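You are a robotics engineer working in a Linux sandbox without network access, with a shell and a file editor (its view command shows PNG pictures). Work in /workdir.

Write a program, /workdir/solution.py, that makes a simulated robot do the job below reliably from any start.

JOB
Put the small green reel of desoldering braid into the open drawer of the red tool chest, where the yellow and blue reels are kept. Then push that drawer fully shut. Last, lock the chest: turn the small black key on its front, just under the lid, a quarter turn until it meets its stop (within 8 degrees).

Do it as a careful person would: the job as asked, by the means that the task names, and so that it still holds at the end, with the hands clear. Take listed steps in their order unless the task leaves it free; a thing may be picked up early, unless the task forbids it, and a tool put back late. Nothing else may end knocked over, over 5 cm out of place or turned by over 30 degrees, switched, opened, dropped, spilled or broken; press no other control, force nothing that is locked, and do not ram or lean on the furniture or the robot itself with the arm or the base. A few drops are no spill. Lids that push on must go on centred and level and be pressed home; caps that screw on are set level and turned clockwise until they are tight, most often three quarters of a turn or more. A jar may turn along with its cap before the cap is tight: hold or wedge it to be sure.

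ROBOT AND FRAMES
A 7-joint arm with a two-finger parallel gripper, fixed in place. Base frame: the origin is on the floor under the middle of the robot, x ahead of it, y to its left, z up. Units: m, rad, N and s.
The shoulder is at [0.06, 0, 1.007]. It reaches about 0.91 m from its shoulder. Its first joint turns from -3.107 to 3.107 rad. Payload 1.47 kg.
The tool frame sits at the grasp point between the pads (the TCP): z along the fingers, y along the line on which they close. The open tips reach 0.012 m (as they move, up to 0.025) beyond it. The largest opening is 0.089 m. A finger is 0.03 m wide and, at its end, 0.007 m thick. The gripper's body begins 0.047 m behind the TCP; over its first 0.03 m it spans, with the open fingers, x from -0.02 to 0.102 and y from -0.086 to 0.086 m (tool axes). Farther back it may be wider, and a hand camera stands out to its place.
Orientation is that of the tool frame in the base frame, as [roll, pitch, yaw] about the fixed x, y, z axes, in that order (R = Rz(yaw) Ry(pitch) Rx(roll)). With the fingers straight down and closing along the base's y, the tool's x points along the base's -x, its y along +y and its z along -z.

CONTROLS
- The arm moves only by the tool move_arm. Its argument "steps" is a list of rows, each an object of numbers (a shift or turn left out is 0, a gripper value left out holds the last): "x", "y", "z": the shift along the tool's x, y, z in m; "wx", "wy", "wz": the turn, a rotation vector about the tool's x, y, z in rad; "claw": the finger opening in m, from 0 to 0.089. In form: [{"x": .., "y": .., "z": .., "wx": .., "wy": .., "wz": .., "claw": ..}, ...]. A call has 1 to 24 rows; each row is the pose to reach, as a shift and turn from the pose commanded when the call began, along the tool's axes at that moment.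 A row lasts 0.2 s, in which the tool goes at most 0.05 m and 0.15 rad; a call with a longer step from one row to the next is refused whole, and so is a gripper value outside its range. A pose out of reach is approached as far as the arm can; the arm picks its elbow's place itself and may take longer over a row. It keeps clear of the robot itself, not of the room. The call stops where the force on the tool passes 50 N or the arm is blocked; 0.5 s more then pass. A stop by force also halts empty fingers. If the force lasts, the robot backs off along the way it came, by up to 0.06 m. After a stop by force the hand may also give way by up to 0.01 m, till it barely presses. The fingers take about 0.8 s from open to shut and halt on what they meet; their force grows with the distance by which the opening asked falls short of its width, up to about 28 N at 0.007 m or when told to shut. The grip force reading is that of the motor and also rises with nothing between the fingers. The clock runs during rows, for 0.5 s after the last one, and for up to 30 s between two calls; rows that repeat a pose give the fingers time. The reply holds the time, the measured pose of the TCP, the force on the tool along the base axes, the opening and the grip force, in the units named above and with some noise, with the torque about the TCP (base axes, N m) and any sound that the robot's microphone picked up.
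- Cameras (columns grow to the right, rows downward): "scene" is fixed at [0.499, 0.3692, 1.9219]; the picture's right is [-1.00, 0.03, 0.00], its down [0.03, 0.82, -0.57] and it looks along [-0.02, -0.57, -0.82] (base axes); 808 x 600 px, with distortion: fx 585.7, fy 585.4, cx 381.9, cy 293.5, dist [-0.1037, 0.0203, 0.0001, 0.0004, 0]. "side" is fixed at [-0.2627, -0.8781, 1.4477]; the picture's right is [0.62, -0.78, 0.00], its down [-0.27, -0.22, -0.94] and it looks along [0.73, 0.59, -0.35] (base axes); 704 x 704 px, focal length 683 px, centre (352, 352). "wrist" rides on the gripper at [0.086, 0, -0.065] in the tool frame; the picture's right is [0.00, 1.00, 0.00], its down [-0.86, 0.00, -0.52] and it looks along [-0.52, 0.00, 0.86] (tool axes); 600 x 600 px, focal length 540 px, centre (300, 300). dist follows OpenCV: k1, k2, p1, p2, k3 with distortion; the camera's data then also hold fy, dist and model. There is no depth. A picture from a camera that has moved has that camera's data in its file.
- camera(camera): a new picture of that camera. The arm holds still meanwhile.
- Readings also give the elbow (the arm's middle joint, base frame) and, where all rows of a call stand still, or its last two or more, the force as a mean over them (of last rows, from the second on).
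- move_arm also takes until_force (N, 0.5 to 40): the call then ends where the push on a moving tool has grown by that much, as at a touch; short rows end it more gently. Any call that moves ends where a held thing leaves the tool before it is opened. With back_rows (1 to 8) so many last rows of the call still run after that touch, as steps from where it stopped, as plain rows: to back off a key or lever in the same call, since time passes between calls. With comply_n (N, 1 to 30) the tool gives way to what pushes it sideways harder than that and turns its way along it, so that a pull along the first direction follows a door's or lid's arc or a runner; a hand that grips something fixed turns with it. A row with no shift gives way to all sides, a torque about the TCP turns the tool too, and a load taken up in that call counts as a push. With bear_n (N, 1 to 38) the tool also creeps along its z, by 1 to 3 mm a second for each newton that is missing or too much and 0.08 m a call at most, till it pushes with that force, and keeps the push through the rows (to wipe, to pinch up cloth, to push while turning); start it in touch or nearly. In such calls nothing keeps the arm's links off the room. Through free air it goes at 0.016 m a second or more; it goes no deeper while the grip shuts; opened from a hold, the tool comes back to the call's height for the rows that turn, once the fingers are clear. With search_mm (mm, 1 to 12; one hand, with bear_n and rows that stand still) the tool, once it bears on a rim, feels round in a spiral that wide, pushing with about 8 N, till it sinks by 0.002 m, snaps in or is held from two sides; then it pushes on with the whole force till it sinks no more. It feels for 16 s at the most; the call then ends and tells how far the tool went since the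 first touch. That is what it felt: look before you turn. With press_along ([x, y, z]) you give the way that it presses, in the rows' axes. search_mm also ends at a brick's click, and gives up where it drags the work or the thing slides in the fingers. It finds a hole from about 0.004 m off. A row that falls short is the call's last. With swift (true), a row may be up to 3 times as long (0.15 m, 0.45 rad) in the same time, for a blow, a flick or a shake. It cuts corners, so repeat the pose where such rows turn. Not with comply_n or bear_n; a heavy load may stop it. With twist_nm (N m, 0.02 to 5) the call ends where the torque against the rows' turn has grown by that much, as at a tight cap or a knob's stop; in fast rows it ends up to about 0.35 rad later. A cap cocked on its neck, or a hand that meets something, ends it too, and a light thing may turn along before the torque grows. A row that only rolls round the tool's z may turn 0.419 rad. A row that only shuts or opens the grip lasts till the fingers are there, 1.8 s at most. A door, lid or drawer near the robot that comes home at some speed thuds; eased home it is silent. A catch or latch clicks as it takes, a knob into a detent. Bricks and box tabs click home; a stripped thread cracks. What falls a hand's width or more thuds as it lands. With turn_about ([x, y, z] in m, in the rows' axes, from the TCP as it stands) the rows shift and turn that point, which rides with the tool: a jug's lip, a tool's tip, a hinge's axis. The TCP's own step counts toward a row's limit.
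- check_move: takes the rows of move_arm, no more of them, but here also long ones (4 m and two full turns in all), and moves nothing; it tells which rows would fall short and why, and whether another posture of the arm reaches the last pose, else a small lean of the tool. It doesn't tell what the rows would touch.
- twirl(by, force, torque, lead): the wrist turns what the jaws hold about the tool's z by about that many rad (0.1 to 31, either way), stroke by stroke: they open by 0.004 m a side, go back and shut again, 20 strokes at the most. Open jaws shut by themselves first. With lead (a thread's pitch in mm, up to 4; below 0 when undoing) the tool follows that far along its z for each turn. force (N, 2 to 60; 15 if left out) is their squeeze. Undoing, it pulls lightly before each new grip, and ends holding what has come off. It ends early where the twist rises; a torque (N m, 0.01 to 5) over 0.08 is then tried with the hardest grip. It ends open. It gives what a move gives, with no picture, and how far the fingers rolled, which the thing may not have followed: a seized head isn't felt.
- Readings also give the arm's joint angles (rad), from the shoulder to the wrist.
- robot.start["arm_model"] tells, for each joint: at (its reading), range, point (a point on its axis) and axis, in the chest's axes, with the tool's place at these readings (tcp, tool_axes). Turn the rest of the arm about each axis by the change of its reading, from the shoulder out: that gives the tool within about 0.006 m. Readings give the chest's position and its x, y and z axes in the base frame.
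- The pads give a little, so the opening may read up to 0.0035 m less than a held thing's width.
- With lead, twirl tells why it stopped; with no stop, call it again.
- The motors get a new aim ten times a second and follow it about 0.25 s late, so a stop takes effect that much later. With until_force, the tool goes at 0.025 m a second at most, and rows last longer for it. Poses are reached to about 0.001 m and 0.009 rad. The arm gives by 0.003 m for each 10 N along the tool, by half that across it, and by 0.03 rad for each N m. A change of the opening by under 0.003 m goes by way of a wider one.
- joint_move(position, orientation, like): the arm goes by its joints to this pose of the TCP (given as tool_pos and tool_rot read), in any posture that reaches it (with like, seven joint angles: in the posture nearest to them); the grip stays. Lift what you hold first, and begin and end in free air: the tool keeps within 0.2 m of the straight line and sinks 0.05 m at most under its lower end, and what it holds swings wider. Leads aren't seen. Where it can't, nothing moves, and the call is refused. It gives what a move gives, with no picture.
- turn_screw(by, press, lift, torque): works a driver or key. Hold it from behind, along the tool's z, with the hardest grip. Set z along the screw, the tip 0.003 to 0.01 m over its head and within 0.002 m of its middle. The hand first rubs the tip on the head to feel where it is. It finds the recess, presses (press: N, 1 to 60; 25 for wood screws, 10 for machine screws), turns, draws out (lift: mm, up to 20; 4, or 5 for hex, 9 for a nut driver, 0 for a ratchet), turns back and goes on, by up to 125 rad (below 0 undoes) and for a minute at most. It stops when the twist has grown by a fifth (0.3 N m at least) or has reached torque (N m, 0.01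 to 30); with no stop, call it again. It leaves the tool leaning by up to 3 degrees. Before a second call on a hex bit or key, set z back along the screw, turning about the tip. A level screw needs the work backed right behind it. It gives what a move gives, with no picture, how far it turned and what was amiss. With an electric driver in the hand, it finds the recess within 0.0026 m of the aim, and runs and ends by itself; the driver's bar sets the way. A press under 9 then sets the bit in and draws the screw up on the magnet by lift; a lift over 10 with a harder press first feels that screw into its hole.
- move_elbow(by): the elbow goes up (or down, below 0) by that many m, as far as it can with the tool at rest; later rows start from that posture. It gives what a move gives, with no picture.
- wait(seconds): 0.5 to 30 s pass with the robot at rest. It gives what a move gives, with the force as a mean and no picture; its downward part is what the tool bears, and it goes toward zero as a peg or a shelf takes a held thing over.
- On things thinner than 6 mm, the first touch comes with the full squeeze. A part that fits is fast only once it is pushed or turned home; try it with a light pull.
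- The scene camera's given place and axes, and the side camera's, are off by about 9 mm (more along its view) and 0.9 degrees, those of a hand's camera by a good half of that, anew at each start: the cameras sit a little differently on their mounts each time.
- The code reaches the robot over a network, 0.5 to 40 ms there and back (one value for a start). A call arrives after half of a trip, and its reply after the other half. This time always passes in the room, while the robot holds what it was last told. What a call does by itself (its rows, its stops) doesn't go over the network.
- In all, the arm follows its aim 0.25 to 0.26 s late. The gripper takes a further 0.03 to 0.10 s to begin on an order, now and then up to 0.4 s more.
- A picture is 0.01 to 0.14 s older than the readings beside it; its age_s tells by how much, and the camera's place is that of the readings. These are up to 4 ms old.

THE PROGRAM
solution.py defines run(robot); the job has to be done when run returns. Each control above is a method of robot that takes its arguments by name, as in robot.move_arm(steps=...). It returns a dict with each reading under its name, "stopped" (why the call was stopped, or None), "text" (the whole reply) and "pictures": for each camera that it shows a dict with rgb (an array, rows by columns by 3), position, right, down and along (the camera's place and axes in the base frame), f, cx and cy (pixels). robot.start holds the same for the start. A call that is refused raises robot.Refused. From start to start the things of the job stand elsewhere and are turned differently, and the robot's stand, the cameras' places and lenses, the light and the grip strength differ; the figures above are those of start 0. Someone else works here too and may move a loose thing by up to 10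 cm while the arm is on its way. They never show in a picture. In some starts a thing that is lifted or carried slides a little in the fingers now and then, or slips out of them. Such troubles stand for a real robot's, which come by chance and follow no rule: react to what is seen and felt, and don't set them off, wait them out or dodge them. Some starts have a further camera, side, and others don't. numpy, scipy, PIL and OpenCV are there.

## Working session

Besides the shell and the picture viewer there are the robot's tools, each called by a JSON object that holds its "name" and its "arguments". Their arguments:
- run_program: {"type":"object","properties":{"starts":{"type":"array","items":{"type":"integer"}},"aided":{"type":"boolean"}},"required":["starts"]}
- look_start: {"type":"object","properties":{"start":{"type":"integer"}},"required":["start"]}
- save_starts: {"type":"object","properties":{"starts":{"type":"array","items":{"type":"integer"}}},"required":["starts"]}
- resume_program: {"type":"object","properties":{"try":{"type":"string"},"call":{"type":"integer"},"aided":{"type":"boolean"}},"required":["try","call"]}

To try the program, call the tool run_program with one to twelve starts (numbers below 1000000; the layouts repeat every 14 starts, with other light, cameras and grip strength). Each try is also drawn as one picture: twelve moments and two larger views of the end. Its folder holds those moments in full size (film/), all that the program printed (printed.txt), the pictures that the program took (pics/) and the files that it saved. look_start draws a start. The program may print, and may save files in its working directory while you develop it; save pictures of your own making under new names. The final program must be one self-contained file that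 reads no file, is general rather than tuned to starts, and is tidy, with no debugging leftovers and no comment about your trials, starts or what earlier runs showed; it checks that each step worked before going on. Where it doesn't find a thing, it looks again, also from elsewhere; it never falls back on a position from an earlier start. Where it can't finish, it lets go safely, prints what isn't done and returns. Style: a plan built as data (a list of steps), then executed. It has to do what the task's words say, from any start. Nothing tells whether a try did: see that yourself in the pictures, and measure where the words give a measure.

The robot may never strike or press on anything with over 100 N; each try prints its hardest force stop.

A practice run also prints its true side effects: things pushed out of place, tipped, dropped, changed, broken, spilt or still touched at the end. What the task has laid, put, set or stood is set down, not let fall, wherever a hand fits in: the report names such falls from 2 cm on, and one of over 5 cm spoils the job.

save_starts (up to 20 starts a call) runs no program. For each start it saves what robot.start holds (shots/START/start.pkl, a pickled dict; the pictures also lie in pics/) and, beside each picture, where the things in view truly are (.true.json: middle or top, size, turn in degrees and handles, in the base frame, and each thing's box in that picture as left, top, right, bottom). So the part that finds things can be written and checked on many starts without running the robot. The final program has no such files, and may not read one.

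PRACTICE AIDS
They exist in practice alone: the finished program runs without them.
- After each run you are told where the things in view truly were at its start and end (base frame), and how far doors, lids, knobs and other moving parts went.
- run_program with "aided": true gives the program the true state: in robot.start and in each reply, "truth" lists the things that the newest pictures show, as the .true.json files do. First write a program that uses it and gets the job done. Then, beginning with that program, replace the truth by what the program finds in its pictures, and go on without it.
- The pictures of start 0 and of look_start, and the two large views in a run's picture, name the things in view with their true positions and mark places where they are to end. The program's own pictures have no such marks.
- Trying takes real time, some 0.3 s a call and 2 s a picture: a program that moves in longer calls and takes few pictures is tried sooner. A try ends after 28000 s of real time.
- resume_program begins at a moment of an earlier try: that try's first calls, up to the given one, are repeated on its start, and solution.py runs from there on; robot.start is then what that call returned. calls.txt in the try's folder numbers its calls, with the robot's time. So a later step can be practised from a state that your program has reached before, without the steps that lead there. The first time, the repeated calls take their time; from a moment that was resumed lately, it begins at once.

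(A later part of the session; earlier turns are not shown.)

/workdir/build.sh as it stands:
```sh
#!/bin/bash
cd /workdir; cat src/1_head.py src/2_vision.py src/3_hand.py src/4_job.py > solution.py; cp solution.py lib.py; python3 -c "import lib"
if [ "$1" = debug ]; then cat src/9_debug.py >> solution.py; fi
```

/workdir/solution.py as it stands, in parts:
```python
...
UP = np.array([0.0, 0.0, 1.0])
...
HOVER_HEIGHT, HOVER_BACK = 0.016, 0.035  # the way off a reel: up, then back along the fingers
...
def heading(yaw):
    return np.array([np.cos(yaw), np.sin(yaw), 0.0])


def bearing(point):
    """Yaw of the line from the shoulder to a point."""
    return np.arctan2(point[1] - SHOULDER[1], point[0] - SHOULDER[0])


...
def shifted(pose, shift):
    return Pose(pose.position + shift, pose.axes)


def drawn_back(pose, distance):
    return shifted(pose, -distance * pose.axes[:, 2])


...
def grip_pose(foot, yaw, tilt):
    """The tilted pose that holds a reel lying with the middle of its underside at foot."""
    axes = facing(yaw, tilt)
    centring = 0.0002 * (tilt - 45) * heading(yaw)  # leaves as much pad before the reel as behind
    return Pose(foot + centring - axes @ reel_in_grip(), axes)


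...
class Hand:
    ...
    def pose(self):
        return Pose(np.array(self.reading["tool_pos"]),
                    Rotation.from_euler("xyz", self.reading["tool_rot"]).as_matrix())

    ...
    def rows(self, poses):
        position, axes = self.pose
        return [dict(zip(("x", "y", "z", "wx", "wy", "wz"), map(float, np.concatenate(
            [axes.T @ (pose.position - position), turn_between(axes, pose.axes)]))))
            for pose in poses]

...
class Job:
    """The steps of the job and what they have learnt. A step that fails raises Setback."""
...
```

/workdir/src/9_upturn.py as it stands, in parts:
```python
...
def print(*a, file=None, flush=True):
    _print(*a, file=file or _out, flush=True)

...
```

{"name": "run_program", "arguments": {"starts": [400,401,402,403,404,405,406,407,408,409,410,411]}}

```text
start 400: the program ran to its end; ended at 146 s after 108 calls; force stops 0; side effects: none; picture: runs/040_start400/film.png
truly, at the start (base frame, m): desoldering braid middle [-0.01, -0.791, 0.905], turned -139.0 degrees; inside of the tool chest braid drawer top [0.564, -0.497, 1.114], turned -135.0 degrees; tool chest braid drawer middle [0.544, -0.477, 1.122], slid to 0.15 (shut 0.0, open 0.212); tool chest lock key middle [0.523, -0.527, 1.231], turned to 0.0 degrees (shut 0.0, open 90.0)
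truly, at the end (base frame, m): desoldering braid middle [0.564, -0.604, 1.119], turned -83.0 degrees; tool chest braid drawer middle [0.65, -0.583, 1.122], slid to -0.0 (shut 0.0, open 0.212); tool chest lock key middle [0.523, -0.527, 1.231], turned to 90.0 degrees (shut 0.0, open 90.0); tweezers middle [0.638, -0.564, 1.168], turned -136.0 degrees; tool chest tweezers drawer middle [0.65, -0.583, 1.171], slid to 0.0 (shut 0.0, open 0.212); desoldering braid middle [0.637, -0.57, 1.119], turned -125.0 degrees; tool chest lid middle [0.574, -0.705, 1.29], turned to -0.0 degrees (shut 0.0, open 95.0); desoldering braid middle [0.693, -0.51, 1.119], turned -141.0 degrees; tool chest drivers drawer middle [0.549, -0.68, 1.067], slid to 0.0 (shut 0.0, open 0.212); tool chest flux drawer middle [0.452, -0.782, 1.171], slid to 0.0 (shut 0.0, open 0.212); desoldering braid middle [0.707, -0.635, 1.119], turned -129.0 degrees; tool chest stubs drawer middle [0.452, -0.782, 1.122], slid to 0.0 (shut 0.0, open 0.212); tool chest boards drawer middle [0.549, -0.68, 1.006], slid to 0.0 (shut 0.0, open 0.212); desoldering braid middle [0.766, -0.576, 1.119], turned -136.0 degrees; flux pen middle [0.54, -0.286, 0.908], turned -55.0 degrees; brass standoff middle [0.629, -0.36, 0.913], turned -135.0 degrees
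truly, parts that move: tool chest braid drawer slides from 0 (shut) to 212 (open) mm: 150 at the start, -0 to 150 on the way, -0 at the end; tool chest lock key turns from 0 (shut) to 90 (open) degrees: 0 at the start, 0 to 90 on the way, 90 at the end; tool chest lid turns from 0 (shut) to 95 (open) degrees: -0 at the start, -0 to -0 on the way, -0 at the end; tool chest tweezers drawer slides from 0 (shut) to 212 (open) mm: 0 at the start, 0 to 0 on the way, 0 at the end; tool chest drivers drawer slides from 0 (shut) to 212 (open) mm: 0 at the start, 0 to 0 on the way, 0 at the end; tool chest flux drawer slides from 0 (shut) to 212 (open) mm: 0 at the start, 0 to 0 on the way, 0 at the end; tool chest stubs drawer slides from 0 (shut) to 212 (open) mm: 0 at the start, 0 to 0 on the way, 0 at the end; tool chest boards drawer slides from 0 (shut) to 212 (open) mm: 0 at the start, 0 to 0 on the way, 0 at the end
The chest's lock is at [ 0.535 -0.54   1.231] m; its drawer is open by 0.150 m.
The green reel lies at [-0.01  -0.792  0.906] m, label up.
Could not pick up the reel: the reel slipped out of the fingers.
The green reel lies at [-0.005 -0.775  0.906] m, label up.
Could not carry the reel to the drawer: the reel slipped out of the fingers.
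The green reel lies at [ 0.255 -0.607  0.906] m, label up.
The green reel lies in the drawer.
The drawer is shut.
The key stands at its stop, turned by 90 degrees.
Done: the reel is in the drawer, the drawer is shut and the chest is locked.

start 401: the program ran to its end; ended at 133 s after 96 calls; force stops 0; side effects: none; picture: runs/040_start401/film.png
truly, at the start (base frame, m): desoldering braid middle [0.02, -0.682, 0.905], turned 100.0 degrees; inside of the tool chest braid drawer top [0.529, -0.532, 1.114], turned -135.0 degrees; tool chest braid drawer middle [0.509, -0.512, 1.122], slid to 0.15 (shut 0.0, open 0.212); tool chest lock key middle [0.488, -0.563, 1.231], turned to 0.0 degrees (shut 0.0, open 90.0); desoldering braid middle [0.496, -0.5, 1.119], turned -125.0 degrees; desoldering braid middle [0.552, -0.439, 1.119], turned -141.0 degrees
truly, at the end (base frame, m): desoldering braid middle [0.526, -0.638, 1.119], turned 152.0 degrees; tool chest braid drawer middle [0.615, -0.618, 1.122], slid to -0.0 (shut 0.0, open 0.212); tool chest lock key middle [0.488, -0.563, 1.231], turned to 90.0 degrees (shut 0.0, open 90.0); tool chest tweezers drawer middle [0.615, -0.618, 1.171], slid to 0.0 (shut 0.0, open 0.212); desoldering braid middle [0.602, -0.606, 1.119], turned -125.0 degrees; tool chest lid middle [0.538, -0.74, 1.29], turned to -0.0 degrees (shut 0.0, open 95.0); precision screwdriver middle [0.487, -0.688, 1.065], turned -134.0 degrees; desoldering braid middle [0.658, -0.545, 1.119], turned -141.0 degrees; tool chest drivers drawer middle [0.514, -0.716, 1.067], slid to 0.0 (shut 0.0, open 0.212); tool chest flux drawer middle [0.416, -0.817, 1.171], slid to 0.0 (shut 0.0, open 0.212); desoldering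 braid middle [0.672, -0.67, 1.119], turned -129.0 degrees; tool chest stubs drawer middle [0.416, -0.817, 1.122], slid to 0.0 (shut 0.0, open 0.212); tool chest boards drawer middle [0.513, -0.715, 1.006], slid to 0.0 (shut 0.0, open 0.212); desoldering braid middle [0.731, -0.611, 1.119], turned -136.0 degrees; flux pen middle [0.504, -0.321, 0.908], turned -55.0 degrees; brass standoff middle [0.594, -0.396, 0.913], turned -135.0 degrees
truly, parts that move: tool chest braid drawer slides from 0 (shut) to 212 (open) mm: 150 at the start, -0 to 150 on the way, -0 at the end; tool chest lock key turns from 0 (shut) to 90 (open) degrees: 0 at the start, 0 to 90 on the way, 90 at the end; tool chest lid turns from 0 (shut) to 95 (open) degrees: -0 at the start, -0 to -0 on the way, -0 at the end; tool chest tweezers drawer slides from 0 (shut) to 212 (open) mm: 0 at the start, 0 to 0 on the way, 0 at the end; tool chest flux drawer slides from 0 (shut) to 212 (open) mm: 0 at the start, 0 to 0 on the way, 0 at the end; tool chest drivers drawer slides from 0 (shut) to 212 (open) mm: 0 at the start, 0 to 0 on the way, 0 at the end; tool chest boards drawer slides from 0 (shut) to 212 (open) mm: 0 at the start, 0 to 0 on the way, 0 at the end; tool chest stubs drawer slides from 0 (shut) to 212 (open) mm: 0 at the start, 0 to 0 on the way, 0 at the end
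The chest's lock is at [ 0.499 -0.575  1.231] m; its drawer is open by 0.149 m.
The green reel lies at [ 0.019 -0.683  0.906] m, label up.
Could not carry the reel to the drawer: the reel slipped out of the fingers.
The green reel lies at [ 0.174 -0.634  0.906] m, label up.
The green reel lies in the drawer.
The drawer is shut.
The key stands at its stop, turned by 90 degrees.
Done: the reel is in the drawer, the drawer is shut and the chest is locked.

start 402: the program ran to its end; ended at 118 s after 85 calls; force stops 0; side effects: none; picture: runs/040_start402/film.png
truly, at the start (base frame, m): desoldering braid middle [0.436, -0.619, 0.905], turned -95.0 degrees; inside of the tool chest braid drawer top [0.65, -0.003, 1.114], turned -90.0 degrees; tool chest braid drawer middle [0.622, -0.003, 1.122], slid to 0.15 (shut 0.0, open 0.212); tool chest lock key middle [0.643, -0.053, 1.231], turned to 0.0 degrees (shut 0.0, open 90.0); desoldering braid middle [0.601, 0.079, 1.119], turned -96.0 degrees; desoldering braid middle [0.604, -0.003, 1.119], turned -80.0 degrees; desoldering braid middle [0.699, 0.084, 1.119], turned -91.0 degrees
truly, at the end (base frame, m): desoldering braid middle [0.724, -0.078, 1.119], turned -50.0 degrees; tool chest braid drawer middle [0.772, -0.003, 1.122], slid to -0.0 (shut 0.0, open 0.212); tool chest lock key middle [0.643, -0.053, 1.231], turned to 90.0 degrees (shut 0.0, open 90.0); tool chest tweezers drawer middle [0.772, -0.003, 1.171], slid to 0.0 (shut 0.0, open 0.212); desoldering braid middle [0.754, -0.003, 1.119], turned -80.0 degrees; tool chest lid middle [0.804, -0.143, 1.29], turned to -0.0 degrees (shut 0.0, open 95.0); precision screwdriver middle [0.731, -0.142, 1.065], turned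 -89.0 degrees; desoldering braid middle [0.75, 0.079, 1.119], turned -96.0 degrees; tool chest drivers drawer middle [0.769, -0.143, 1.067], slid to 0.0 (shut 0.0, open 0.212); tool chest flux drawer middle [0.772, -0.284, 1.171], slid to 0.0 (shut 0.0, open 0.212); desoldering braid middle [0.849, 0.0, 1.119], turned -84.0 degrees; tool chest stubs drawer middle [0.772, -0.284, 1.122], slid to 0.0 (shut 0.0, open 0.212); tool chest boards drawer middle [0.769, -0.143, 1.006], slid to 0.0 (shut 0.0, open 0.212); desoldering braid middle [0.849, 0.084, 1.119], turned -91.0 degrees; flux pen middle [0.484, 0.129, 0.908], turned -10.0 degrees; brass standoff middle [0.6, 0.14, 0.913], turned -90.0 degrees
truly, parts that move: tool chest braid drawer slides from 0 (shut) to 212 (open) mm: 150 at the start, -0 to 150 on the way, -0 at the end; tool chest lock key turns from 0 (shut) to 90 (open) degrees: 0 at the start, 0 to 90 on the way, 90 at the end; tool chest lid turns from 0 (shut) to 95 (open) degrees: -0 at the start, -0 to -0 on the way, -0 at the end; tool chest tweezers drawer slides from 0 (shut) to 212 (open) mm: 0 at the start, 0 to 0 on the way, 0 at the end; tool chest flux drawer slides from 0 (shut) to 212 (open) mm: 0 at the start, 0 to 0 on the way, 0 at the end; tool chest drivers drawer slides from 0 (shut) to 212 (open) mm: 0 at the start, 0 to 0 on the way, 0 at the end; tool chest boards drawer slides from 0 (shut) to 212 (open) mm: 0 at the start, 0 to 0 on the way, 0 at the end; tool chest stubs drawer slides from 0 (shut) to 212 (open) mm: 0 at the start, 0 to 0 on the way, 0 at the end
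The chest's lock is at [ 0.66  -0.054  1.231] m; its drawer is open by 0.150 m.
The green reel lies at [ 0.437 -0.619  0.906] m, label up.
Could not pick up the reel: the reel has moved.
The green reel lies at [ 0.496 -0.685  0.906] m, label up.
The green reel lies in the drawer.
The drawer is shut.
The key stands at its stop, turned by 90 degrees.
Done: the reel is in the drawer, the drawer is shut and the chest is locked.

start 403: the program ran to its end; ended at 158 s after 123 calls; force stops 0; side effects: none; picture: runs/040_start403/film.png
truly, at the start (base frame, m): desoldering braid middle [0.776, -0.157, 0.905], turned 22.0 degrees; inside of the tool chest braid drawer top [0.532, 0.458, 1.114], turned -45.0 degrees; tool chest braid drawer middle [0.512, 0.438, 1.122], slid to 0.15 (shut 0.0, open 0.212); tool chest lock key middle [0.563, 0.417, 1.231], turned to 0.0 degrees (shut 0.0, open 90.0)
truly, at the end (base frame, m): desoldering braid middle [0.638, 0.455, 1.119], turned 93.0 degrees; tool chest braid drawer middle [0.618, 0.544, 1.122], slid to -0.0 (shut 0.0, open 0.212); tool chest lock key middle [0.563, 0.417, 1.231], turned to 90.0 degrees (shut 0.0, open 90.0); tool chest tweezers drawer middle [0.618, 0.544, 1.171], slid to 0.0 (shut 0.0, open 0.212); desoldering braid middle [0.606, 0.531, 1.119], turned -35.0 degrees; tool chest lid middle [0.74, 0.468, 1.29], turned to -0.0 degrees (shut 0.0, open 95.0); precision screwdriver middle [0.688, 0.416, 1.065], turned -44.0 degrees; desoldering braid middle [0.545, 0.587, 1.119], turned -51.0 degrees; tool chest drivers drawer middle [0.716, 0.443, 1.067], slid to 0.0 (shut 0.0, open 0.212); flux pen middle [0.815, 0.344, 1.171], turned -43.0 degrees; tool chest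 flux drawer middle [0.817, 0.346, 1.171], slid to 0.0 (shut 0.0, open 0.212); desoldering braid middle [0.67, 0.601, 1.119], turned -39.0 degrees; tool chest stubs drawer middle [0.817, 0.346, 1.122], slid to 0.0 (shut 0.0, open 0.212); tool chest boards drawer middle [0.715, 0.443, 1.006], slid to 0.0 (shut 0.0, open 0.212); flux pen middle [0.321, 0.434, 0.908], turned 35.0 degrees; brass standoff middle [0.396, 0.523, 0.913], turned -45.0 degrees
truly, parts that move: tool chest braid drawer slides from 0 (shut) to 212 (open) mm: 150 at the start, -0 to 150 on the way, -0 at the end; tool chest lock key turns from 0 (shut) to 90 (open) degrees: 0 at the start, 0 to 90 on the way, 90 at the end; tool chest tweezers drawer slides from 0 (shut) to 212 (open) mm: 0 at the start, 0 to 0 on the way, 0 at the end; tool chest lid turns from 0 (shut) to 95 (open) degrees: -0 at the start, -0 to -0 on the way, -0 at the end; tool chest drivers drawer slides from 0 (shut) to 212 (open) mm: 0 at the start, 0 to 0 on the way, 0 at the end; tool chest flux drawer slides from 0 (shut) to 212 (open) mm: 0 at the start, 0 to 0 on the way, 0 at the end; tool chest boards drawer slides from 0 (shut) to 212 (open) mm: 0 at the start, 0 to 0 on the way, 0 at the end; tool chest stubs drawer slides from 0 (shut) to 212 (open) mm: 0 at the start, 0 to 0 on the way, 0 at the end
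The chest's lock is at [0.575 0.428 1.231] m; its drawer is open by 0.151 m.
The green reel lies at [ 0.775 -0.158  0.906] m, label up.
Could not pick up the reel: the reel has moved.
The green reel lies at [ 0.829 -0.154  0.906] m, label up.
Could not carry the reel to the drawer: the reel slipped out of the fingers.
The green reel lies at [ 0.762 -0.066  0.906] m, label up.
Could not carry the reel to the drawer: the reel slipped out of the fingers.
The green reel lies at [0.623 0.185 0.906] m, label up.
The green reel lies in the drawer.
The drawer is shut.
The key stands at its stop, turned by 90 degrees.
Done: the reel is in the drawer, the drawer is shut and the chest is locked.

start 404: the program ran to its end; ended at 112 s after 75 calls; force stops 0; side effects: none; picture: runs/040_start404/film.png
truly, at the start (base frame, m): desoldering braid middle [0.733, -0.245, 0.905], turned -55.0 degrees; inside of the tool chest braid drawer top [0.462, 0.388, 1.114], turned -45.0 degrees; tool chest braid drawer middle [0.441, 0.367, 1.122], slid to 0.15 (shut 0.0, open 0.212); tool chest lock key middle [0.492, 0.347, 1.231], turned to 0.0 degrees (shut 0.0, open 90.0); desoldering braid middle [0.429, 0.355, 1.119], turned -35.0 degrees; desoldering braid middle [0.368, 0.41, 1.119], turned -51.0 degrees; desoldering braid middle [0.494, 0.424, 1.119], turned -39.0 degrees; desoldering braid middle [0.434, 0.483, 1.119], turned -46.0 degrees
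truly, at the end (base frame, m): desoldering braid middle [0.567, 0.384, 1.119], turned -5.0 degrees; tool chest braid drawer middle [0.547, 0.474, 1.122], slid to -0.0 (shut 0.0, open 0.212); tool chest lock key middle [0.492, 0.347, 1.231], turned to 90.0 degrees (shut 0.0, open 90.0); tool chest tweezers drawer middle [0.547, 0.474, 1.171], slid to 0.0 (shut 0.0, open 0.212); desoldering braid middle [0.535, 0.461, 1.119], turned -35.0 degrees; tool chest lid middle [0.669, 0.397, 1.29], turned to -0.0 degrees (shut 0.0, open 95.0); desoldering braid middle [0.474, 0.516, 1.119], turned -51.0 degrees; tool chest drivers drawer middle [0.645, 0.372, 1.067], slid to 0.0 (shut 0.0, open 0.212); tool chest flux drawer middle [0.746, 0.275, 1.171], slid to 0.0 (shut 0.0, open 0.212); desoldering braid middle [0.6, 0.53, 1.119], turned -39.0 degrees; tool chest stubs drawer middle [0.746, 0.275, 1.122], slid to 0.0 (shut 0.0, open 0.212); tool chest boards drawer middle [0.645, 0.372, 1.006], slid to 0.0 (shut 0.0, open 0.212); desoldering braid middle [0.54, 0.59, 1.119], turned -46.0 degrees; flux pen middle [0.251, 0.363, 0.908], turned 35.0 degrees; brass standoff middle [0.325, 0.453, 0.913], turned -45.0 degrees; tool chest spools drawer middle [0.644, 0.372, 0.941], slid to 0.0 (shut 0.0, open 0.212)
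truly, parts that move: tool chest braid drawer slides from 0 (shut) to 212 (open) mm: 150 at the start, -0 to 150 on the way, -0 at the end; tool chest lock key turns from 0 (shut) to 90 (open) degrees: 0 at the start, 0 to 90 on the way, 90 at the end; tool chest tweezers drawer slides from 0 (shut) to 212 (open) mm: 0 at the start, 0 to 0 on the way, 0 at the end; tool chest lid turns from 0 (shut) to 95 (open) degrees: -0 at the start, -0 to -0 on the way, -0 at the end; tool chest drivers drawer slides from 0 (shut) to 212 (open) mm: 0 at the start, 0 to 0 on the way, 0 at the end; tool chest flux drawer slides from 0 (shut) to 212 (open) mm: 0 at the start, 0 to 0 on the way, 0 at the end; tool chest stubs drawer slides from 0 (shut) to 212 (open) mm: 0 at the start, 0 to 0 on the way, 0 at the end; tool chest boards drawer slides from 0 (shut) to 212 (open) mm: 0 at the start, 0 to 0 on the way, 0 at the end
The chest's lock is at [0.505 0.358 1.231] m; its drawer is open by 0.151 m.
The green reel lies at [ 0.734 -0.245  0.906] m, label up.
The green reel lies in the drawer.
The drawer is shut.
The key stands at its stop, turned by 90 degrees.
Done: the reel is in the drawer, the drawer is shut and the chest is locked.

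start 405: the program ran to its end; ended at 112 s after 76 calls; force stops 0; side effects: none; picture: runs/040_start405/film.png
truly, at the start (base frame, m): desoldering braid middle [0.563, -0.527, 0.905], turned -145.0 degrees; inside of the tool chest braid drawer top [0.651, 0.047, 1.114], turned -90.0 degrees; tool chest braid drawer middle [0.622, 0.047, 1.122], slid to 0.15 (shut 0.0, open 0.212); tool chest lock key middle [0.643, -0.003, 1.231], turned to 0.0 degrees (shut 0.0, open 90.0); desoldering braid middle [0.604, 0.047, 1.119], turned -80.0 degrees; desoldering braid middle [0.601, 0.129, 1.119], turned -96.0 degrees; desoldering braid middle [0.699, 0.05, 1.119], turned -84.0 degrees
truly, at the end (base frame, m): desoldering braid middle [0.725, -0.028, 1.119], turned -113.0 degrees; tool chest braid drawer middle [0.772, 0.047, 1.122], slid to -0.0 (shut 0.0, open 0.212); tool chest lock key middle [0.643, -0.003, 1.231], turned to 90.0 degrees (shut 0.0, open 90.0); tweezers middle [0.75, 0.052, 1.168], turned -91.0 degrees; tool chest tweezers drawer middle [0.772, 0.047, 1.171], slid to 0.0 (shut 0.0, open 0.212); desoldering braid middle [0.754, 0.047, 1.119], turned -80.0 degrees; tool chest lid middle [0.804, -0.093, 1.29], turned to -0.0 degrees (shut 0.0, open 95.0); precision screwdriver middle [0.731, -0.092, 1.065], turned -89.0 degrees; desoldering braid middle [0.75, 0.129, 1.119], turned -96.0 degrees; tool chest drivers drawer middle [0.769, -0.093, 1.067], slid to 0.0 (shut 0.0, open 0.212); flux pen middle [0.769, -0.234, 1.171], turned -88.0 degrees; tool chest flux drawer middle [0.772, -0.234, 1.171], slid to 0.0 (shut 0.0, open 0.212); desoldering braid middle [0.849, 0.05, 1.119], turned -84.0 degrees; tool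 chest stubs drawer middle [0.772, -0.234, 1.122], slid to 0.0 (shut 0.0, open 0.212); tool chest boards drawer middle [0.769, -0.093, 1.006], slid to 0.0 (shut 0.0, open 0.212); desoldering braid middle [0.849, 0.134, 1.119], turned -91.0 degrees
truly, parts that move: tool chest braid drawer slides from 0 (shut) to 212 (open) mm: 150 at the start, -0 to 150 on the way, -0 at the end; tool chest lock key turns from 0 (shut) to 90 (open) degrees: 0 at the start, 0 to 90 on the way, 90 at the end; tool chest lid turns from 0 (shut) to 95 (open) degrees: -0 at the start, -0 to -0 on the way, -0 at the end; tool chest tweezers drawer slides from 0 (shut) to 212 (open) mm: 0 at the start, 0 to 0 on the way, 0 at the end; tool chest flux drawer slides from 0 (shut) to 212 (open) mm: 0 at the start, 0 to 0 on the way, 0 at the end; tool chest drivers drawer slides from 0 (shut) to 212 (open) mm: 0 at the start, 0 to 0 on the way, 0 at the end; tool chest boards drawer slides from 0 (shut) to 212 (open) mm: 0 at the start, 0 to 0 on the way, 0 at the end; tool chest stubs drawer slides from 0 (shut) to 212 (open) mm: 0 at the start, 0 to 0 on the way, 0 at the end
The chest's lock is at [ 0.658 -0.002  1.231] m; its drawer is open by 0.148 m.
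The green reel lies at [ 0.562 -0.527  0.905] m, label up.
The green reel lies in the drawer.
The drawer is shut.
The key stands at its stop, turned by 90 degrees.
Done: the reel is in the drawer, the drawer is shut and the chest is locked.

start 406: the program ran to its end; ended at 112 s after 76 calls; force stops 0; side effects: none; picture: runs/040_start406/film.png
truly, at the start (base frame, m): desoldering braid middle [0.393, -0.708, 0.905], turned -6.0 degrees; inside of the tool chest braid drawer top [0.651, 0.047, 1.114], turned -90.0 degrees; tool chest braid drawer middle [0.622, 0.047, 1.122], slid to 0.15 (shut 0.0, open 0.212); tool chest lock key middle [0.643, -0.003, 1.231], turned to 0.0 degrees (shut 0.0, open 90.0); desoldering braid middle [0.604, 0.047, 1.119], turned -80.0 degrees; desoldering braid middle [0.601, 0.129, 1.119], turned -96.0 degrees; desoldering braid middle [0.699, 0.05, 1.119], turned -84.0 degrees
truly, at the end (base frame, m): desoldering braid middle [0.724, -0.029, 1.119], turned 29.0 degrees; tool chest braid drawer middle [0.772, 0.047, 1.122], slid to -0.0 (shut 0.0, open 0.212); tool chest lock key middle [0.643, -0.003, 1.231], turned to 90.0 degrees (shut 0.0, open 90.0); tool chest tweezers drawer middle [0.772, 0.047, 1.171], slid to 0.0 (shut 0.0, open 0.212); desoldering braid middle [0.754, 0.047, 1.119], turned -80.0 degrees; tool chest lid middle [0.804, -0.093, 1.29], turned to -0.0 degrees (shut 0.0, open 95.0); desoldering braid middle [0.75, 0.129, 1.119], turned -96.0 degrees; tool chest drivers drawer middle [0.769, -0.093, 1.067], slid to 0.0 (shut 0.0, open 0.212); tool chest flux drawer middle [0.772, -0.234, 1.171], slid to 0.0 (shut 0.0, open 0.212); tool chest stubs drawer middle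 [0.772, -0.234, 1.122], slid to 0.0 (shut 0.0, open 0.212); tool chest boards drawer middle [0.769, -0.093, 1.006], slid to 0.0 (shut 0.0, open 0.212); flux pen middle [0.484, 0.179, 0.908], turned -10.0 degrees; brass standoff middle [0.6, 0.19, 0.913], turned -90.0 degrees; tool chest spools drawer middle [0.768, -0.093, 0.941], slid to 0.0 (shut 0.0, open 0.212)
truly, parts that move: tool chest braid drawer slides from 0 (shut) to 212 (open) mm: 150 at the start, -0 to 150 on the way, -0 at the end; tool chest lock key turns from 0 (shut) to 90 (open) degrees: 0 at the start, 0 to 90 on the way, 90 at the end; tool chest lid turns from 0 (shut) to 95 (open) degrees: -0 at the start, -0 to -0 on the way, -0 at the end; tool chest tweezers drawer slides from 0 (shut) to 212 (open) mm: 0 at the start, 0 to 0 on the way, 0 at the end; tool chest flux drawer slides from 0 (shut) to 212 (open) mm: 0 at the start, 0 to 0 on the way, 0 at the end; tool chest drivers drawer slides from 0 (shut) to 212 (open) mm: 0 at the start, 0 to 0 on the way, 0 at the end; tool chest boards drawer slides from 0 (shut) to 212 (open) mm: 0 at the start, 0 to 0 on the way, 0 at the end; tool chest stubs drawer slides from 0 (shut) to 212 (open) mm: 0 at the start, 0 to 0 on the way, 0 at the end
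The chest's lock is at [ 0.66  -0.004  1.231] m; its drawer is open by 0.151 m.
The green reel lies at [ 0.392 -0.71   0.905] m, label up.
The green reel lies in the drawer.
The drawer is shut.
The key stands at its stop, turned by 90 degrees.
Done: the reel is in the drawer, the drawer is shut and the chest is locked.

start 407: the program ran to its end; ended at 129 s after 355 calls; force stops 0; side effects: none; picture: runs/040_start407/film.png
truly, at the start (base frame, m): desoldering braid middle [0.474, -0.674, 0.905], turned -8.0 degrees; inside of the tool chest braid drawer top [0.701, 0.047, 1.114], turned -90.0 degrees; tool chest braid drawer middle [0.672, 0.047, 1.122], slid to 0.15 (shut 0.0, open 0.212); tool chest lock key middle [0.693, -0.003, 1.231], turned to 0.0 degrees (shut 0.0, open 90.0); desoldering braid middle [0.65, 0.13, 1.119], turned -96.0 degrees; desoldering braid middle [0.654, 0.047, 1.119], turned -80.0 degrees
truly, at the end (base frame, m): desoldering braid middle [0.774, -0.029, 1.119], turned 35.0 degrees; tool chest braid drawer middle [0.822, 0.047, 1.122], slid to -0.0 (shut 0.0, open 0.212); tool chest lock key middle [0.693, -0.003, 1.231], turned to 90.0 degrees (shut 0.0, open 90.0); tool chest tweezers drawer middle [0.822, 0.047, 1.171], slid to 0.0 (shut 0.0, open 0.212); desoldering braid middle [0.804, 0.047, 1.119], turned -80.0 degrees; heat tape roll middle [0.86, -0.018, 1.224], turned -83.0 degrees; tool chest lid middle [0.854, -0.093, 1.29], turned to -0.0 degrees (shut 0.0, open 95.0); precision screwdriver middle [0.781, -0.092, 1.065], turned -89.0 degrees; desoldering braid middle [0.8, 0.13, 1.119], turned -96.0 degrees; tool chest drivers drawer middle [0.819, -0.093, 1.067], slid to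 0.0 (shut 0.0, open 0.212); flux brush middle [0.849, -0.221, 1.224], turned -88.0 degrees; tool chest flux drawer middle [0.822, -0.234, 1.171], slid to 0.0 (shut 0.0, open 0.212); desoldering braid middle [0.899, 0.051, 1.119], turned -84.0 degrees; tool chest stubs drawer middle [0.822, -0.234, 1.122], slid to 0.0 (shut 0.0, open 0.212); tool chest boards drawer middle [0.819, -0.093, 1.006], slid to 0.0 (shut 0.0, open 0.212); flux pen middle [0.883, -0.243, 1.171], turned -94.0 degrees
truly, parts that move: tool chest braid drawer slides from 0 (shut) to 212 (open) mm: 150 at the start, -0 to 150 on the way, -0 at the end; tool chest lock key turns from 0 (shut) to 90 (open) degrees: 0 at the start, 0 to 90 on the way, 90 at the end; tool chest lid turns from 0 (shut) to 95 (open) degrees: -0 at the start, -0 to -0 on the way, -0 at the end; tool chest tweezers drawer slides from 0 (shut) to 212 (open) mm: 0 at the start, 0 to 0 on the way, 0 at the end; tool chest flux drawer slides from 0 (shut) to 212 (open) mm: 0 at the start, 0 to 0 on the way, 0 at the end; tool chest drivers drawer slides from 0 (shut) to 212 (open) mm: 0 at the start, 0 to 0 on the way, 0 at the end; tool chest boards drawer slides from 0 (shut) to 212 (open) mm: 0 at the start, 0 to 0 on the way, 0 at the end; tool chest stubs drawer slides from 0 (shut) to 212 (open) mm: 0 at the start, 0 to 0 on the way, 0 at the end
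The chest's lock is at [ 0.708 -0.003  1.231] m; its drawer is open by 0.149 m.
The green reel lies at [ 0.474 -0.674  0.906] m, label up.
Could not pick up the reel: the reel lies where the hand cannot grasp it.
The green reel lies at [ 0.473 -0.674  0.906] m, label up.
Could not pick up the reel: the reel lies where the hand cannot grasp it.
The green reel lies at [ 0.473 -0.674  0.906] m, label up.
Could not pick up the reel: the reel lies where the hand cannot grasp it.
The green reel lies at [ 0.474 -0.675  0.906] m, label up.
The green reel lies in the drawer.
The drawer is shut.
The key stands at its stop, turned by 92 degrees.
Done: the reel is in the drawer, the drawer is shut and the chest is locked.

start 408: the program ran to its end; ended at 108 s after 75 calls; force stops 0; side effects: none; picture: runs/040_start408/film.png
truly, at the start (base frame, m): desoldering braid middle [0.677, 0.025, 0.905], turned -27.0 degrees; inside of the tool chest braid drawer top [0.462, 0.458, 1.114], turned -45.0 degrees; tool chest braid drawer middle [0.441, 0.438, 1.122], slid to 0.15 (shut 0.0, open 0.212); tool chest lock key middle [0.492, 0.417, 1.231], turned to 0.0 degrees (shut 0.0, open 90.0); desoldering braid middle [0.429, 0.425, 1.119], turned -35.0 degrees; desoldering braid middle [0.368, 0.481, 1.119], turned -51.0 degrees; desoldering braid middle [0.494, 0.495, 1.119], turned -39.0 degrees; tool chest lid middle [0.669, 0.468, 1.29], turned to -0.0 degrees (shut 0.0, open 95.0); desoldering braid middle [0.434, 0.554, 1.119], turned -46.0 degrees; tool chest tweezers drawer middle [0.547, 0.544, 1.171], slid to 0.0 (shut 0.0, open 0.212)
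truly, at the end (base frame, m): desoldering braid middle [0.567, 0.456, 1.119], turned 1.0 degrees; tool chest braid drawer middle [0.547, 0.544, 1.122], slid to -0.0 (shut 0.0, open 0.212); tool chest lock key middle [0.492, 0.417, 1.231], turned to 90.0 degrees (shut 0.0, open 90.0); tool chest tweezers drawer middle [0.547, 0.544, 1.171], slid to 0.0 (shut 0.0, open 0.212); desoldering braid middle [0.535, 0.531, 1.119], turned -35.0 degrees; tool chest lid middle [0.669, 0.468, 1.29], turned to -0.0 degrees (shut 0.0, open 95.0); desoldering braid middle [0.474, 0.587, 1.119], turned -51.0 degrees; tool chest drivers drawer middle [0.645, 0.443, 1.067], slid to 0.0 (shut 0.0, open 0.212); tool chest flux drawer middle [0.746, 0.346, 1.171], slid to 0.0 (shut 0.0, open 0.212); desoldering braid middle [0.6, 0.601, 1.119], turned -39.0 degrees; tool chest stubs drawer middle [0.746, 0.346, 1.122], slid to 0.0 (shut 0.0, open 0.212); tool chest boards drawer middle [0.645, 0.443, 1.006], slid to 0.0 (shut 0.0, open 0.212); desoldering braid middle [0.54, 0.66, 1.119], turned -46.0 degrees; flux pen middle [0.251, 0.434, 0.908], turned 35.0 degrees; brass standoff middle [0.325, 0.523, 0.913], turned -45.0 degrees; tool chest spools drawer middle [0.644, 0.443, 0.941], slid to 0.0 (shut 0.0, open 0.212)
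truly, parts that move: tool chest braid drawer slides from 0 (shut) to 212 (open) mm: 150 at the start, -0 to 150 on the way, -0 at the end; tool chest lock key turns from 0 (shut) to 90 (open) degrees: 0 at the start, 0 to 90 on the way, 90 at the end; tool chest lid turns from 0 (shut) to 95 (open) degrees: -0 at the start, -0 to -0 on the way, -0 at the end; tool chest tweezers drawer slides from 0 (shut) to 212 (open) mm: 0 at the start, 0 to 0 on the way, 0 at the end; tool chest flux drawer slides from 0 (shut) to 212 (open) mm: 0 at the start, 0 to 0 on the way, 0 at the end; tool chest drivers drawer slides from 0 (shut) to 212 (open) mm: 0 at the start, 0 to 0 on the way, 0 at the end; tool chest stubs drawer slides from 0 (shut) to 212 (open) mm: 0 at the start, 0 to 0 on the way, 0 at the end; tool chest boards drawer slides from 0 (shut) to 212 (open) mm: 0 at the start, 0 to 0 on the way, 0 at the end
The chest's lock is at [0.503 0.428 1.232] m; its drawer is open by 0.150 m.
The green reel lies at [0.677 0.024 0.906] m, label up.
The green reel lies in the drawer.
The drawer is shut.
The key stands at its stop, turned by 90 degrees.
Done: the reel is in the drawer, the drawer is shut and the chest is locked.

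start 409: the program ran to its end; ended at 111 s after 75 calls; force stops 0; side effects: none; picture: runs/040_start409/film.png
truly, at the start (base frame, m): desoldering braid middle [-0.001, -0.752, 0.905], turned -60.0 degrees; inside of the tool chest braid drawer top [0.529, -0.462, 1.114], turned -135.0 degrees; tool chest braid drawer middle [0.509, -0.441, 1.122], slid to 0.15 (shut 0.0, open 0.212); tool chest lock key middle [0.488, -0.492, 1.231], turned to 0.0 degrees (shut 0.0, open 90.0); desoldering braid middle [0.552, -0.368, 1.119], turned -141.0 degrees; desoldering braid middle [0.496, -0.429, 1.119], turned -125.0 degrees
truly, at the end (base frame, m): desoldering braid middle [0.527, -0.569, 1.119], turned -25.0 degrees; tool chest braid drawer middle [0.615, -0.547, 1.122], slid to -0.0 (shut 0.0, open 0.212); tool chest lock key middle [0.488, -0.492, 1.231], turned to 90.0 degrees (shut 0.0, open 90.0); tool chest tweezers drawer middle [0.615, -0.547, 1.171], slid to 0.0 (shut 0.0, open 0.212); desoldering braid middle [0.602, -0.535, 1.119], turned -125.0 degrees; tool chest lid middle [0.538, -0.669, 1.29], turned to -0.0 degrees (shut 0.0, open 95.0); desoldering braid middle [0.658, -0.474, 1.119], turned -141.0 degrees; tool chest drivers drawer middle [0.514, -0.645, 1.067], slid to 0.0 (shut 0.0, open 0.212); tool chest flux drawer middle [0.416, -0.746, 1.171], slid to 0.0 (shut 0.0, open 0.212); desoldering braid middle [0.672, -0.6, 1.119], turned -129.0 degrees; tool chest stubs drawer middle [0.416, -0.746, 1.122], slid to 0.0 (shut 0.0, open 0.212); tool chest boards drawer middle [0.513, -0.645, 1.006], slid to 0.0 (shut 0.0, open 0.212); desoldering braid middle [0.731, -0.54, 1.119], turned -136.0 degrees;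 flux pen middle [0.504, -0.251, 0.908], turned -55.0 degrees; brass standoff middle [0.594, -0.325, 0.913], turned -135.0 degrees; tool chest spools drawer middle [0.513, -0.644, 0.941], slid to 0.0 (shut 0.0, open 0.212)
truly, parts that move: tool chest braid drawer slides from 0 (shut) to 212 (open) mm: 150 at the start, -0 to 150 on the way, -0 at the end; tool chest lock key turns from 0 (shut) to 90 (open) degrees: 0 at the start, 0 to 90 on the way, 90 at the end; tool chest lid turns from 0 (shut) to 95 (open) degrees: -0 at the start, -0 to -0 on the way, -0 at the end; tool chest tweezers drawer slides from 0 (shut) to 212 (open) mm: 0 at the start, 0 to 0 on the way, 0 at the end; tool chest drivers drawer slides from 0 (shut) to 212 (open) mm: 0 at the start, 0 to 0 on the way, 0 at the end; tool chest flux drawer slides from 0 (shut) to 212 (open) mm: 0 at the start, 0 to 0 on the way, 0 at the end; tool chest stubs drawer slides from 0 (shut) to 212 (open) mm: 0 at the start, 0 to 0 on the way, 0 at the end; tool chest boards drawer slides from 0 (shut) to 212 (open) mm: 0 at the start, 0 to 0 on the way, 0 at the end
The chest's lock is at [ 0.499 -0.503  1.231] m; its drawer is open by 0.151 m.
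The green reel lies at [-0.001 -0.75   0.906] m, label up.
The green reel lies in the drawer.
The drawer is shut.
The key stands at its stop, turned by 90 degrees.
Done: the reel is in the drawer, the drawer is shut and the chest is locked.

start 410: the program ran to its end; ended at 122 s after 89 calls; force stops 0; side effects: none; picture: runs/040_start410/film.png
truly, at the start (base frame, m): desoldering braid middle [0.808, -0.198, 0.905], turned 75.0 degrees; inside of the tool chest braid drawer top [0.462, 0.529, 1.114], turned -45.0 degrees; tool chest braid drawer middle [0.441, 0.509, 1.122], slid to 0.15 (shut 0.0, open 0.212); tool chest lock key middle [0.492, 0.488, 1.231], turned to 0.0 degrees (shut 0.0, open 90.0); desoldering braid middle [0.429, 0.496, 1.119], turned -35.0 degrees; desoldering braid middle [0.368, 0.552, 1.119], turned -51.0 degrees
truly, at the end (base frame, m): desoldering braid middle [0.566, 0.526, 1.119], turned 109.0 degrees; tool chest braid drawer middle [0.547, 0.615, 1.122], slid to -0.0 (shut 0.0, open 0.212); tool chest lock key middle [0.492, 0.488, 1.231], turned to 90.0 degrees (shut 0.0, open 90.0); tool chest tweezers drawer middle [0.547, 0.615, 1.171], slid to 0.0 (shut 0.0, open 0.212); desoldering braid middle [0.535, 0.602, 1.119], turned -35.0 degrees; tool chest lid middle [0.669, 0.538, 1.29], turned to -0.0 degrees (shut 0.0, open 95.0); desoldering braid middle [0.474, 0.658, 1.119], turned -51.0 degrees; tool chest drivers drawer middle [0.645, 0.514, 1.067], slid to 0.0 (shut 0.0, open 0.212); flux pen middle [0.744, 0.414, 1.171], turned -43.0 degrees; tool chest flux drawer middle [0.746, 0.416, 1.171], slid to 0.0 (shut 0.0, open 0.212); desoldering braid middle [0.6, 0.672, 1.119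], turned -39.0 degrees; tool chest stubs drawer middle [0.746, 0.416, 1.122], slid to 0.0 (shut 0.0, open 0.212); tool chest boards drawer middle [0.645, 0.514, 1.006], slid to 0.0 (shut 0.0, open 0.212); desoldering braid middle [0.54, 0.731, 1.119], turned -46.0 degrees; flux pen middle [0.251, 0.504, 0.908], turned 35.0 degrees; brass standoff middle [0.325, 0.594, 0.913], turned -45.0 degrees
truly, parts that move: tool chest braid drawer slides from 0 (shut) to 212 (open) mm: 150 at the start, -0 to 150 on the way, -0 at the end; tool chest lock key turns from 0 (shut) to 90 (open) degrees: 0 at the start, 0 to 90 on the way, 90 at the end; tool chest tweezers drawer slides from 0 (shut) to 212 (open) mm: 0 at the start, 0 to 0 on the way, 0 at the end; tool chest lid turns from 0 (shut) to 95 (open) degrees: -0 at the start, -0 to -0 on the way, -0 at the end; tool chest drivers drawer slides from 0 (shut) to 212 (open) mm: 0 at the start, 0 to 0 on the way, 0 at the end; tool chest flux drawer slides from 0 (shut) to 212 (open) mm: 0 at the start, 0 to 0 on the way, 0 at the end; tool chest stubs drawer slides from 0 (shut) to 212 (open) mm: 0 at the start, 0 to 0 on the way, 0 at the end; tool chest boards drawer slides from 0 (shut) to 212 (open) mm: 0 at the start, 0 to 0 on the way, 0 at the end
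The chest's lock is at [0.504 0.499 1.231] m; its drawer is open by 0.150 m.
The green reel lies at [ 0.807 -0.197  0.906] m, label up.
Could not pick up the reel: the reel has gone from under the hand.
The green reel lies at [ 0.804 -0.12   0.906] m, label up.
The green reel lies in the drawer.
The drawer is shut.
The key stands at its stop, turned by 90 degrees.
Done: the reel is in the drawer, the drawer is shut and the chest is locked.

start 411: the program ran to its end; ended at 128 s after 98 calls; force stops 0; side effects: none; picture: runs/040_start411/film.png
truly, at the start (base frame, m): desoldering braid middle [0.089, -0.809, 0.905], turned -156.0 degrees; inside of the tool chest braid drawer top [0.564, -0.497, 1.114], turned -135.0 degrees; tool chest braid drawer middle [0.544, -0.477, 1.122], slid to 0.15 (shut 0.0, open 0.212); tool chest lock key middle [0.523, -0.527, 1.231], turned to 0.0 degrees (shut 0.0, open 90.0)
truly, at the end (base frame, m): desoldering braid middle [0.563, -0.602, 1.119], turned -117.0 degrees; tool chest braid drawer middle [0.65, -0.583, 1.122], slid to -0.0 (shut 0.0, open 0.212); tool chest lock key middle [0.523, -0.527, 1.231], turned to 90.0 degrees (shut 0.0, open 90.0); tool chest tweezers drawer middle [0.65, -0.583, 1.171], slid to 0.0 (shut 0.0, open 0.212); desoldering braid middle [0.637, -0.57, 1.119], turned -125.0 degrees; tool chest lid middle [0.574, -0.705, 1.29], turned to -0.0 degrees (shut 0.0, open 95.0); tweezers middle [0.664, -0.602, 1.168], turned -131.0 degrees; precision screwdriver middle [0.522, -0.653, 1.065], turned -134.0 degrees; desoldering braid middle [0.693, -0.51, 1.119], turned -141.0 degrees; tool chest drivers drawer middle [0.549, -0.68, 1.067], slid to 0.0 (shut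 0.0, open 0.212); flux pen middle [0.45, -0.78, 1.171], turned -133.0 degrees; tool chest flux drawer middle [0.452, -0.782, 1.171], slid to 0.0 (shut 0.0, open 0.212); desoldering braid middle [0.707, -0.635, 1.119], turned -129.0 degrees; tool chest stubs drawer middle [0.452, -0.782, 1.122], slid to 0.0 (shut 0.0, open 0.212); tool chest boards drawer middle [0.549, -0.68, 1.006], slid to 0.0 (shut 0.0, open 0.212); desoldering braid middle [0.766, -0.576, 1.119], turned -136.0 degrees
truly, parts that move: tool chest braid drawer slides from 0 (shut) to 212 (open) mm: 150 at the start, -0 to 150 on the way, -0 at the end; tool chest lock key turns from 0 (shut) to 90 (open) degrees: 0 at the start, 0 to 90 on the way, 90 at the end; tool chest lid turns from 0 (shut) to 95 (open) degrees: -0 at the start, -0 to -0 on the way, -0 at the end; tool chest tweezers drawer slides from 0 (shut) to 212 (open) mm: 0 at the start, 0 to 0 on the way, 0 at the end; tool chest flux drawer slides from 0 (shut) to 212 (open) mm: 0 at the start, 0 to 0 on the way, 0 at the end; tool chest drivers drawer slides from 0 (shut) to 212 (open) mm: 0 at the start, 0 to 0 on the way, 0 at the end; tool chest boards drawer slides from 0 (shut) to 212 (open) mm: 0 at the start, 0 to 0 on the way, 0 at the end; tool chest stubs drawer slides from 0 (shut) to 212 (open) mm: 0 at the start, 0 to 0 on the way, 0 at the end
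The chest's lock is at [ 0.535 -0.539  1.231] m; its drawer is open by 0.149 m.
The green reel lies at [ 0.089 -0.808  0.906] m, label up.
Could not carry the reel to the drawer: the reel slipped out of the fingers.
The green reel lies at [ 0.284 -0.585  0.906] m, label up.
The green reel lies in the drawer.
The drawer is shut.
The key stands at its stop, turned by 90 degrees.
Done: the reel is in the drawer, the drawer is shut and the chest is locked.
```

```bash
cd /workdir; awk '{print $4}' runs/040_start407/calls.txt | uniq -c | head -60 | tr '\n' ';'; echo; sed -n 18,27p runs/040_start407/calls.txt; cat kin.py | head -60
```

```text
      2 move_arm;      1 check_move;      1 move_arm;      1 camera;      1 check_move;      1 move_arm;      1 camera;      1 check_move;      1 move_arm;      1 camera;      1 check_move;      1 move_arm;      1 camera;      1 check_move;      1 move_arm;      1 camera;      1 move_arm;      3 check_move;      1 move_arm;      1 camera;      1 move_arm;     55 check_move;      1 move_arm;      1 check_move;      1 move_arm;      1 camera;      1 move_arm;     55 check_move;      1 move_arm;      1 check_move;      1 move_arm;      1 camera;      1 move_arm;     55 check_move;      1 move_arm;     96 check_move;      1 camera;      1 check_move;      1 move_arm;      1 camera;      1 move_arm;      2 check_move;      1 move_arm;      1 camera;      1 move_arm;      1 camera;      4 move_arm;      2 check_move;      7 move_arm;      1 check_move;      1 move_arm;      1 camera;      1 move_arm;      1 check_move;      9 move_arm;      1 check_move;      1 move_arm;      1 camera;      1 check_move;      1 move_arm;
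18 21.9 s move_arm
19 21.9 s check_move
20 21.9 s check_move
21 21.9 s check_move
22 27.7 s move_arm
23 27.7 s camera
24 29.0 s move_arm
25 29.1 s check_move
26 29.1 s check_move
27 29.1 s check_move
import numpy as np, pickle
from scipy.spatial.transform import Rotation as Rot
from scipy.optimize import least_squares
class Arm:
    def __init__(s,start):
        m=start['arm_model']; s.at=np.array(m['at']); s.rng=np.array(m['range']); s.p=np.array(m['point']); s.a=np.array(m['axis']); s.a/=np.linalg.norm(s.a,axis=1)[:,None]
        s.tcp=np.array(m['tcp']); s.R=np.array(m['tool_axes']).T; s.o=np.array(start['chest position'])
    def fk(s,q,all=False):
        R=np.eye(3); t=np.zeros(3); pts=[]
        for i in range(7):
            pts.append(R@s.p[i]+t+s.o)
            Ri=Rot.from_rotvec(s.a[i]*(q[i]-s.at[i])).as_matrix()
            t=R@(s.p[i]-Ri@s.p[i])+t; R=R@Ri
        if all: return np.array(pts)
        return R@s.tcp+t+s.o, R@s.R
    def ik(s,p,R,q0,w=0.003):
        def f(q):
            pp,RR=s.fk(q); return np.r_[pp-p,0.3*Rot.from_matrix(RR@R.T).as_rotvec(),w*(q-q0)]
        r=least_squares(f,np.clip(q0,s.rng[:,0]+.02,s.rng[:,1]-.02),bounds=(s.rng[:,0]+.01,s.rng[:,1]-.01))
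        return r.x,np.linalg.norm(r.fun[:6])
```

```bash
cd /workdir; cat > src/9_reach.py <<'EOF'

def run(robot):
    job = Job(robot); hand = job.hand
    print("pose", np.round(hand.pose.position, 3), "joints", hand.reading["joint angles"])
    foot = np.array([0.474, -0.674, 0.9005])
    for tilt, swing in ((30, 0), (38, 0), (46, 0), (54, 0), (60, 0), (46, 30)):
        yaw = bearing(foot) + np.radians(swing)
        grasp = grip_pose(foot, yaw, tilt)
        low = shifted(grasp, HOVER_HEIGHT * UP)
        high = drawn_back(low, HOVER_BACK)
        beyond = shifted(low, 0.015 * heading(bearing(foot)))
        text = robot.check_move(steps=hand.rows([high, beyond, grasp]))["text"]
        print(tilt, swing, text[:420].replace("\n", " | "))
EOF
./build.sh && cat src/9_reach.py >> solution.py
```

```text
(no output)
```

{"name": "resume_program", "arguments": {"try": "040_start407", "call": 24}}

```text
start 407: the program ran to its end; ended at 29 s after 6 calls; force stops 0; side effects: none; picture: runs/041_start407/film.png
truly, at the start (base frame, m): desoldering braid middle [0.474, -0.674, 0.905], turned -8.0 degrees; inside of the tool chest braid drawer top [0.701, 0.047, 1.114], turned -90.0 degrees; tool chest braid drawer middle [0.672, 0.047, 1.122], slid to 0.15 (shut 0.0, open 0.212); tool chest lock key middle [0.693, -0.003, 1.231], turned to 0.0 degrees (shut 0.0, open 90.0); desoldering braid middle [0.65, 0.13, 1.119], turned -96.0 degrees; desoldering braid middle [0.654, 0.047, 1.119], turned -80.0 degrees
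truly, at the end (base frame, m): desoldering braid middle [0.474, -0.674, 0.905], turned -8.0 degrees; inside of the tool chest braid drawer top [0.701, 0.047, 1.114], turned -90.0 degrees; tool chest braid drawer middle [0.672, 0.047, 1.122], slid to 0.15 (shut 0.0, open 0.212); tool chest lock key middle [0.693, -0.003, 1.231], turned to 0.0 degrees (shut 0.0, open 90.0); antistatic tray middle [0.735, -0.64, 0.912], turned -89.0 degrees; heat sink middle [0.745, -0.455, 0.91], turned -75.0 degrees; connector middle [0.865, -0.65, 0.907], turned -60.0 degrees
truly, parts that move: tool chest braid drawer slides from 0 (shut) to 212 (open) mm: 150 at the start, 150 to 150 on the way, 150 at the end; tool chest lock key turns from 0 (shut) to 90 (open) degrees: 0 at the start, 0 to 0 on the way, 0 at the end; tool chest lid turns from 0 (shut) to 95 (open) degrees: -0 at the start, -0 to -0 on the way, -0 at the end; tool chest tweezers drawer slides from 0 (shut) to 212 (open) mm: 0 at the start, 0 to 0 on the way, 0 at the end; tool chest flux drawer slides from 0 (shut) to 212 (open) mm: 0 at the start, 0 to 0 on the way, 0 at the end; tool chest drivers drawer slides from 0 (shut) to 212 (open) mm: 0 at the start, 0 to 0 on the way, 0 at the end; tool chest boards drawer slides from 0 (shut) to 212 (open) mm: 0 at the start, 0 to 0 on the way, 0 at the end; tool chest stubs drawer slides from 0 (shut) to 212 (open) mm: 0 at the start, 0 to 0 on the way, 0 at the end
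pose [ 0.476 -0.658  1.106] joints [-0.897, 0.995, -0.569, 0.377, 0.536, 1.292, -0.094]
30 0 would fall short: row 1, 2, 3 (row 1: joint 4 at its end (1 is at the shoulder); short by 0.078 m and 0.0 rad; another posture of the arm reaches the last pose)
38 0 would fall short: row 1, 2, 3 (row 1: joint 4 at its end (1 is at the shoulder); short by 0.106 m and 0.105 rad; another posture of the arm reaches the last pose)
46 0 would fall short: row 1, 2, 3 (row 1: joint 4 at its end (1 is at the shoulder); short by 0.117 m and 0.227 rad; another posture of the arm reaches the last pose)
54 0 would fall short: row 1, 2, 3 (row 1: joint 4 at its end (1 is at the shoulder); short by 0.128 m and 0.367 rad; another posture of the arm reaches the last pose)
60 0 would fall short: row 1, 2, 3 (row 1: joint 4 at its end (1 is at the shoulder); short by 0.135 m and 0.471 rad; another posture of the arm reaches the last pose)
46 30 would fall short: row 1, 2, 3 (row 1: joint 4 at its end (1 is at the shoulder); short by 0.118 m and 0.489 rad; another posture of the arm reaches the last pose)
```

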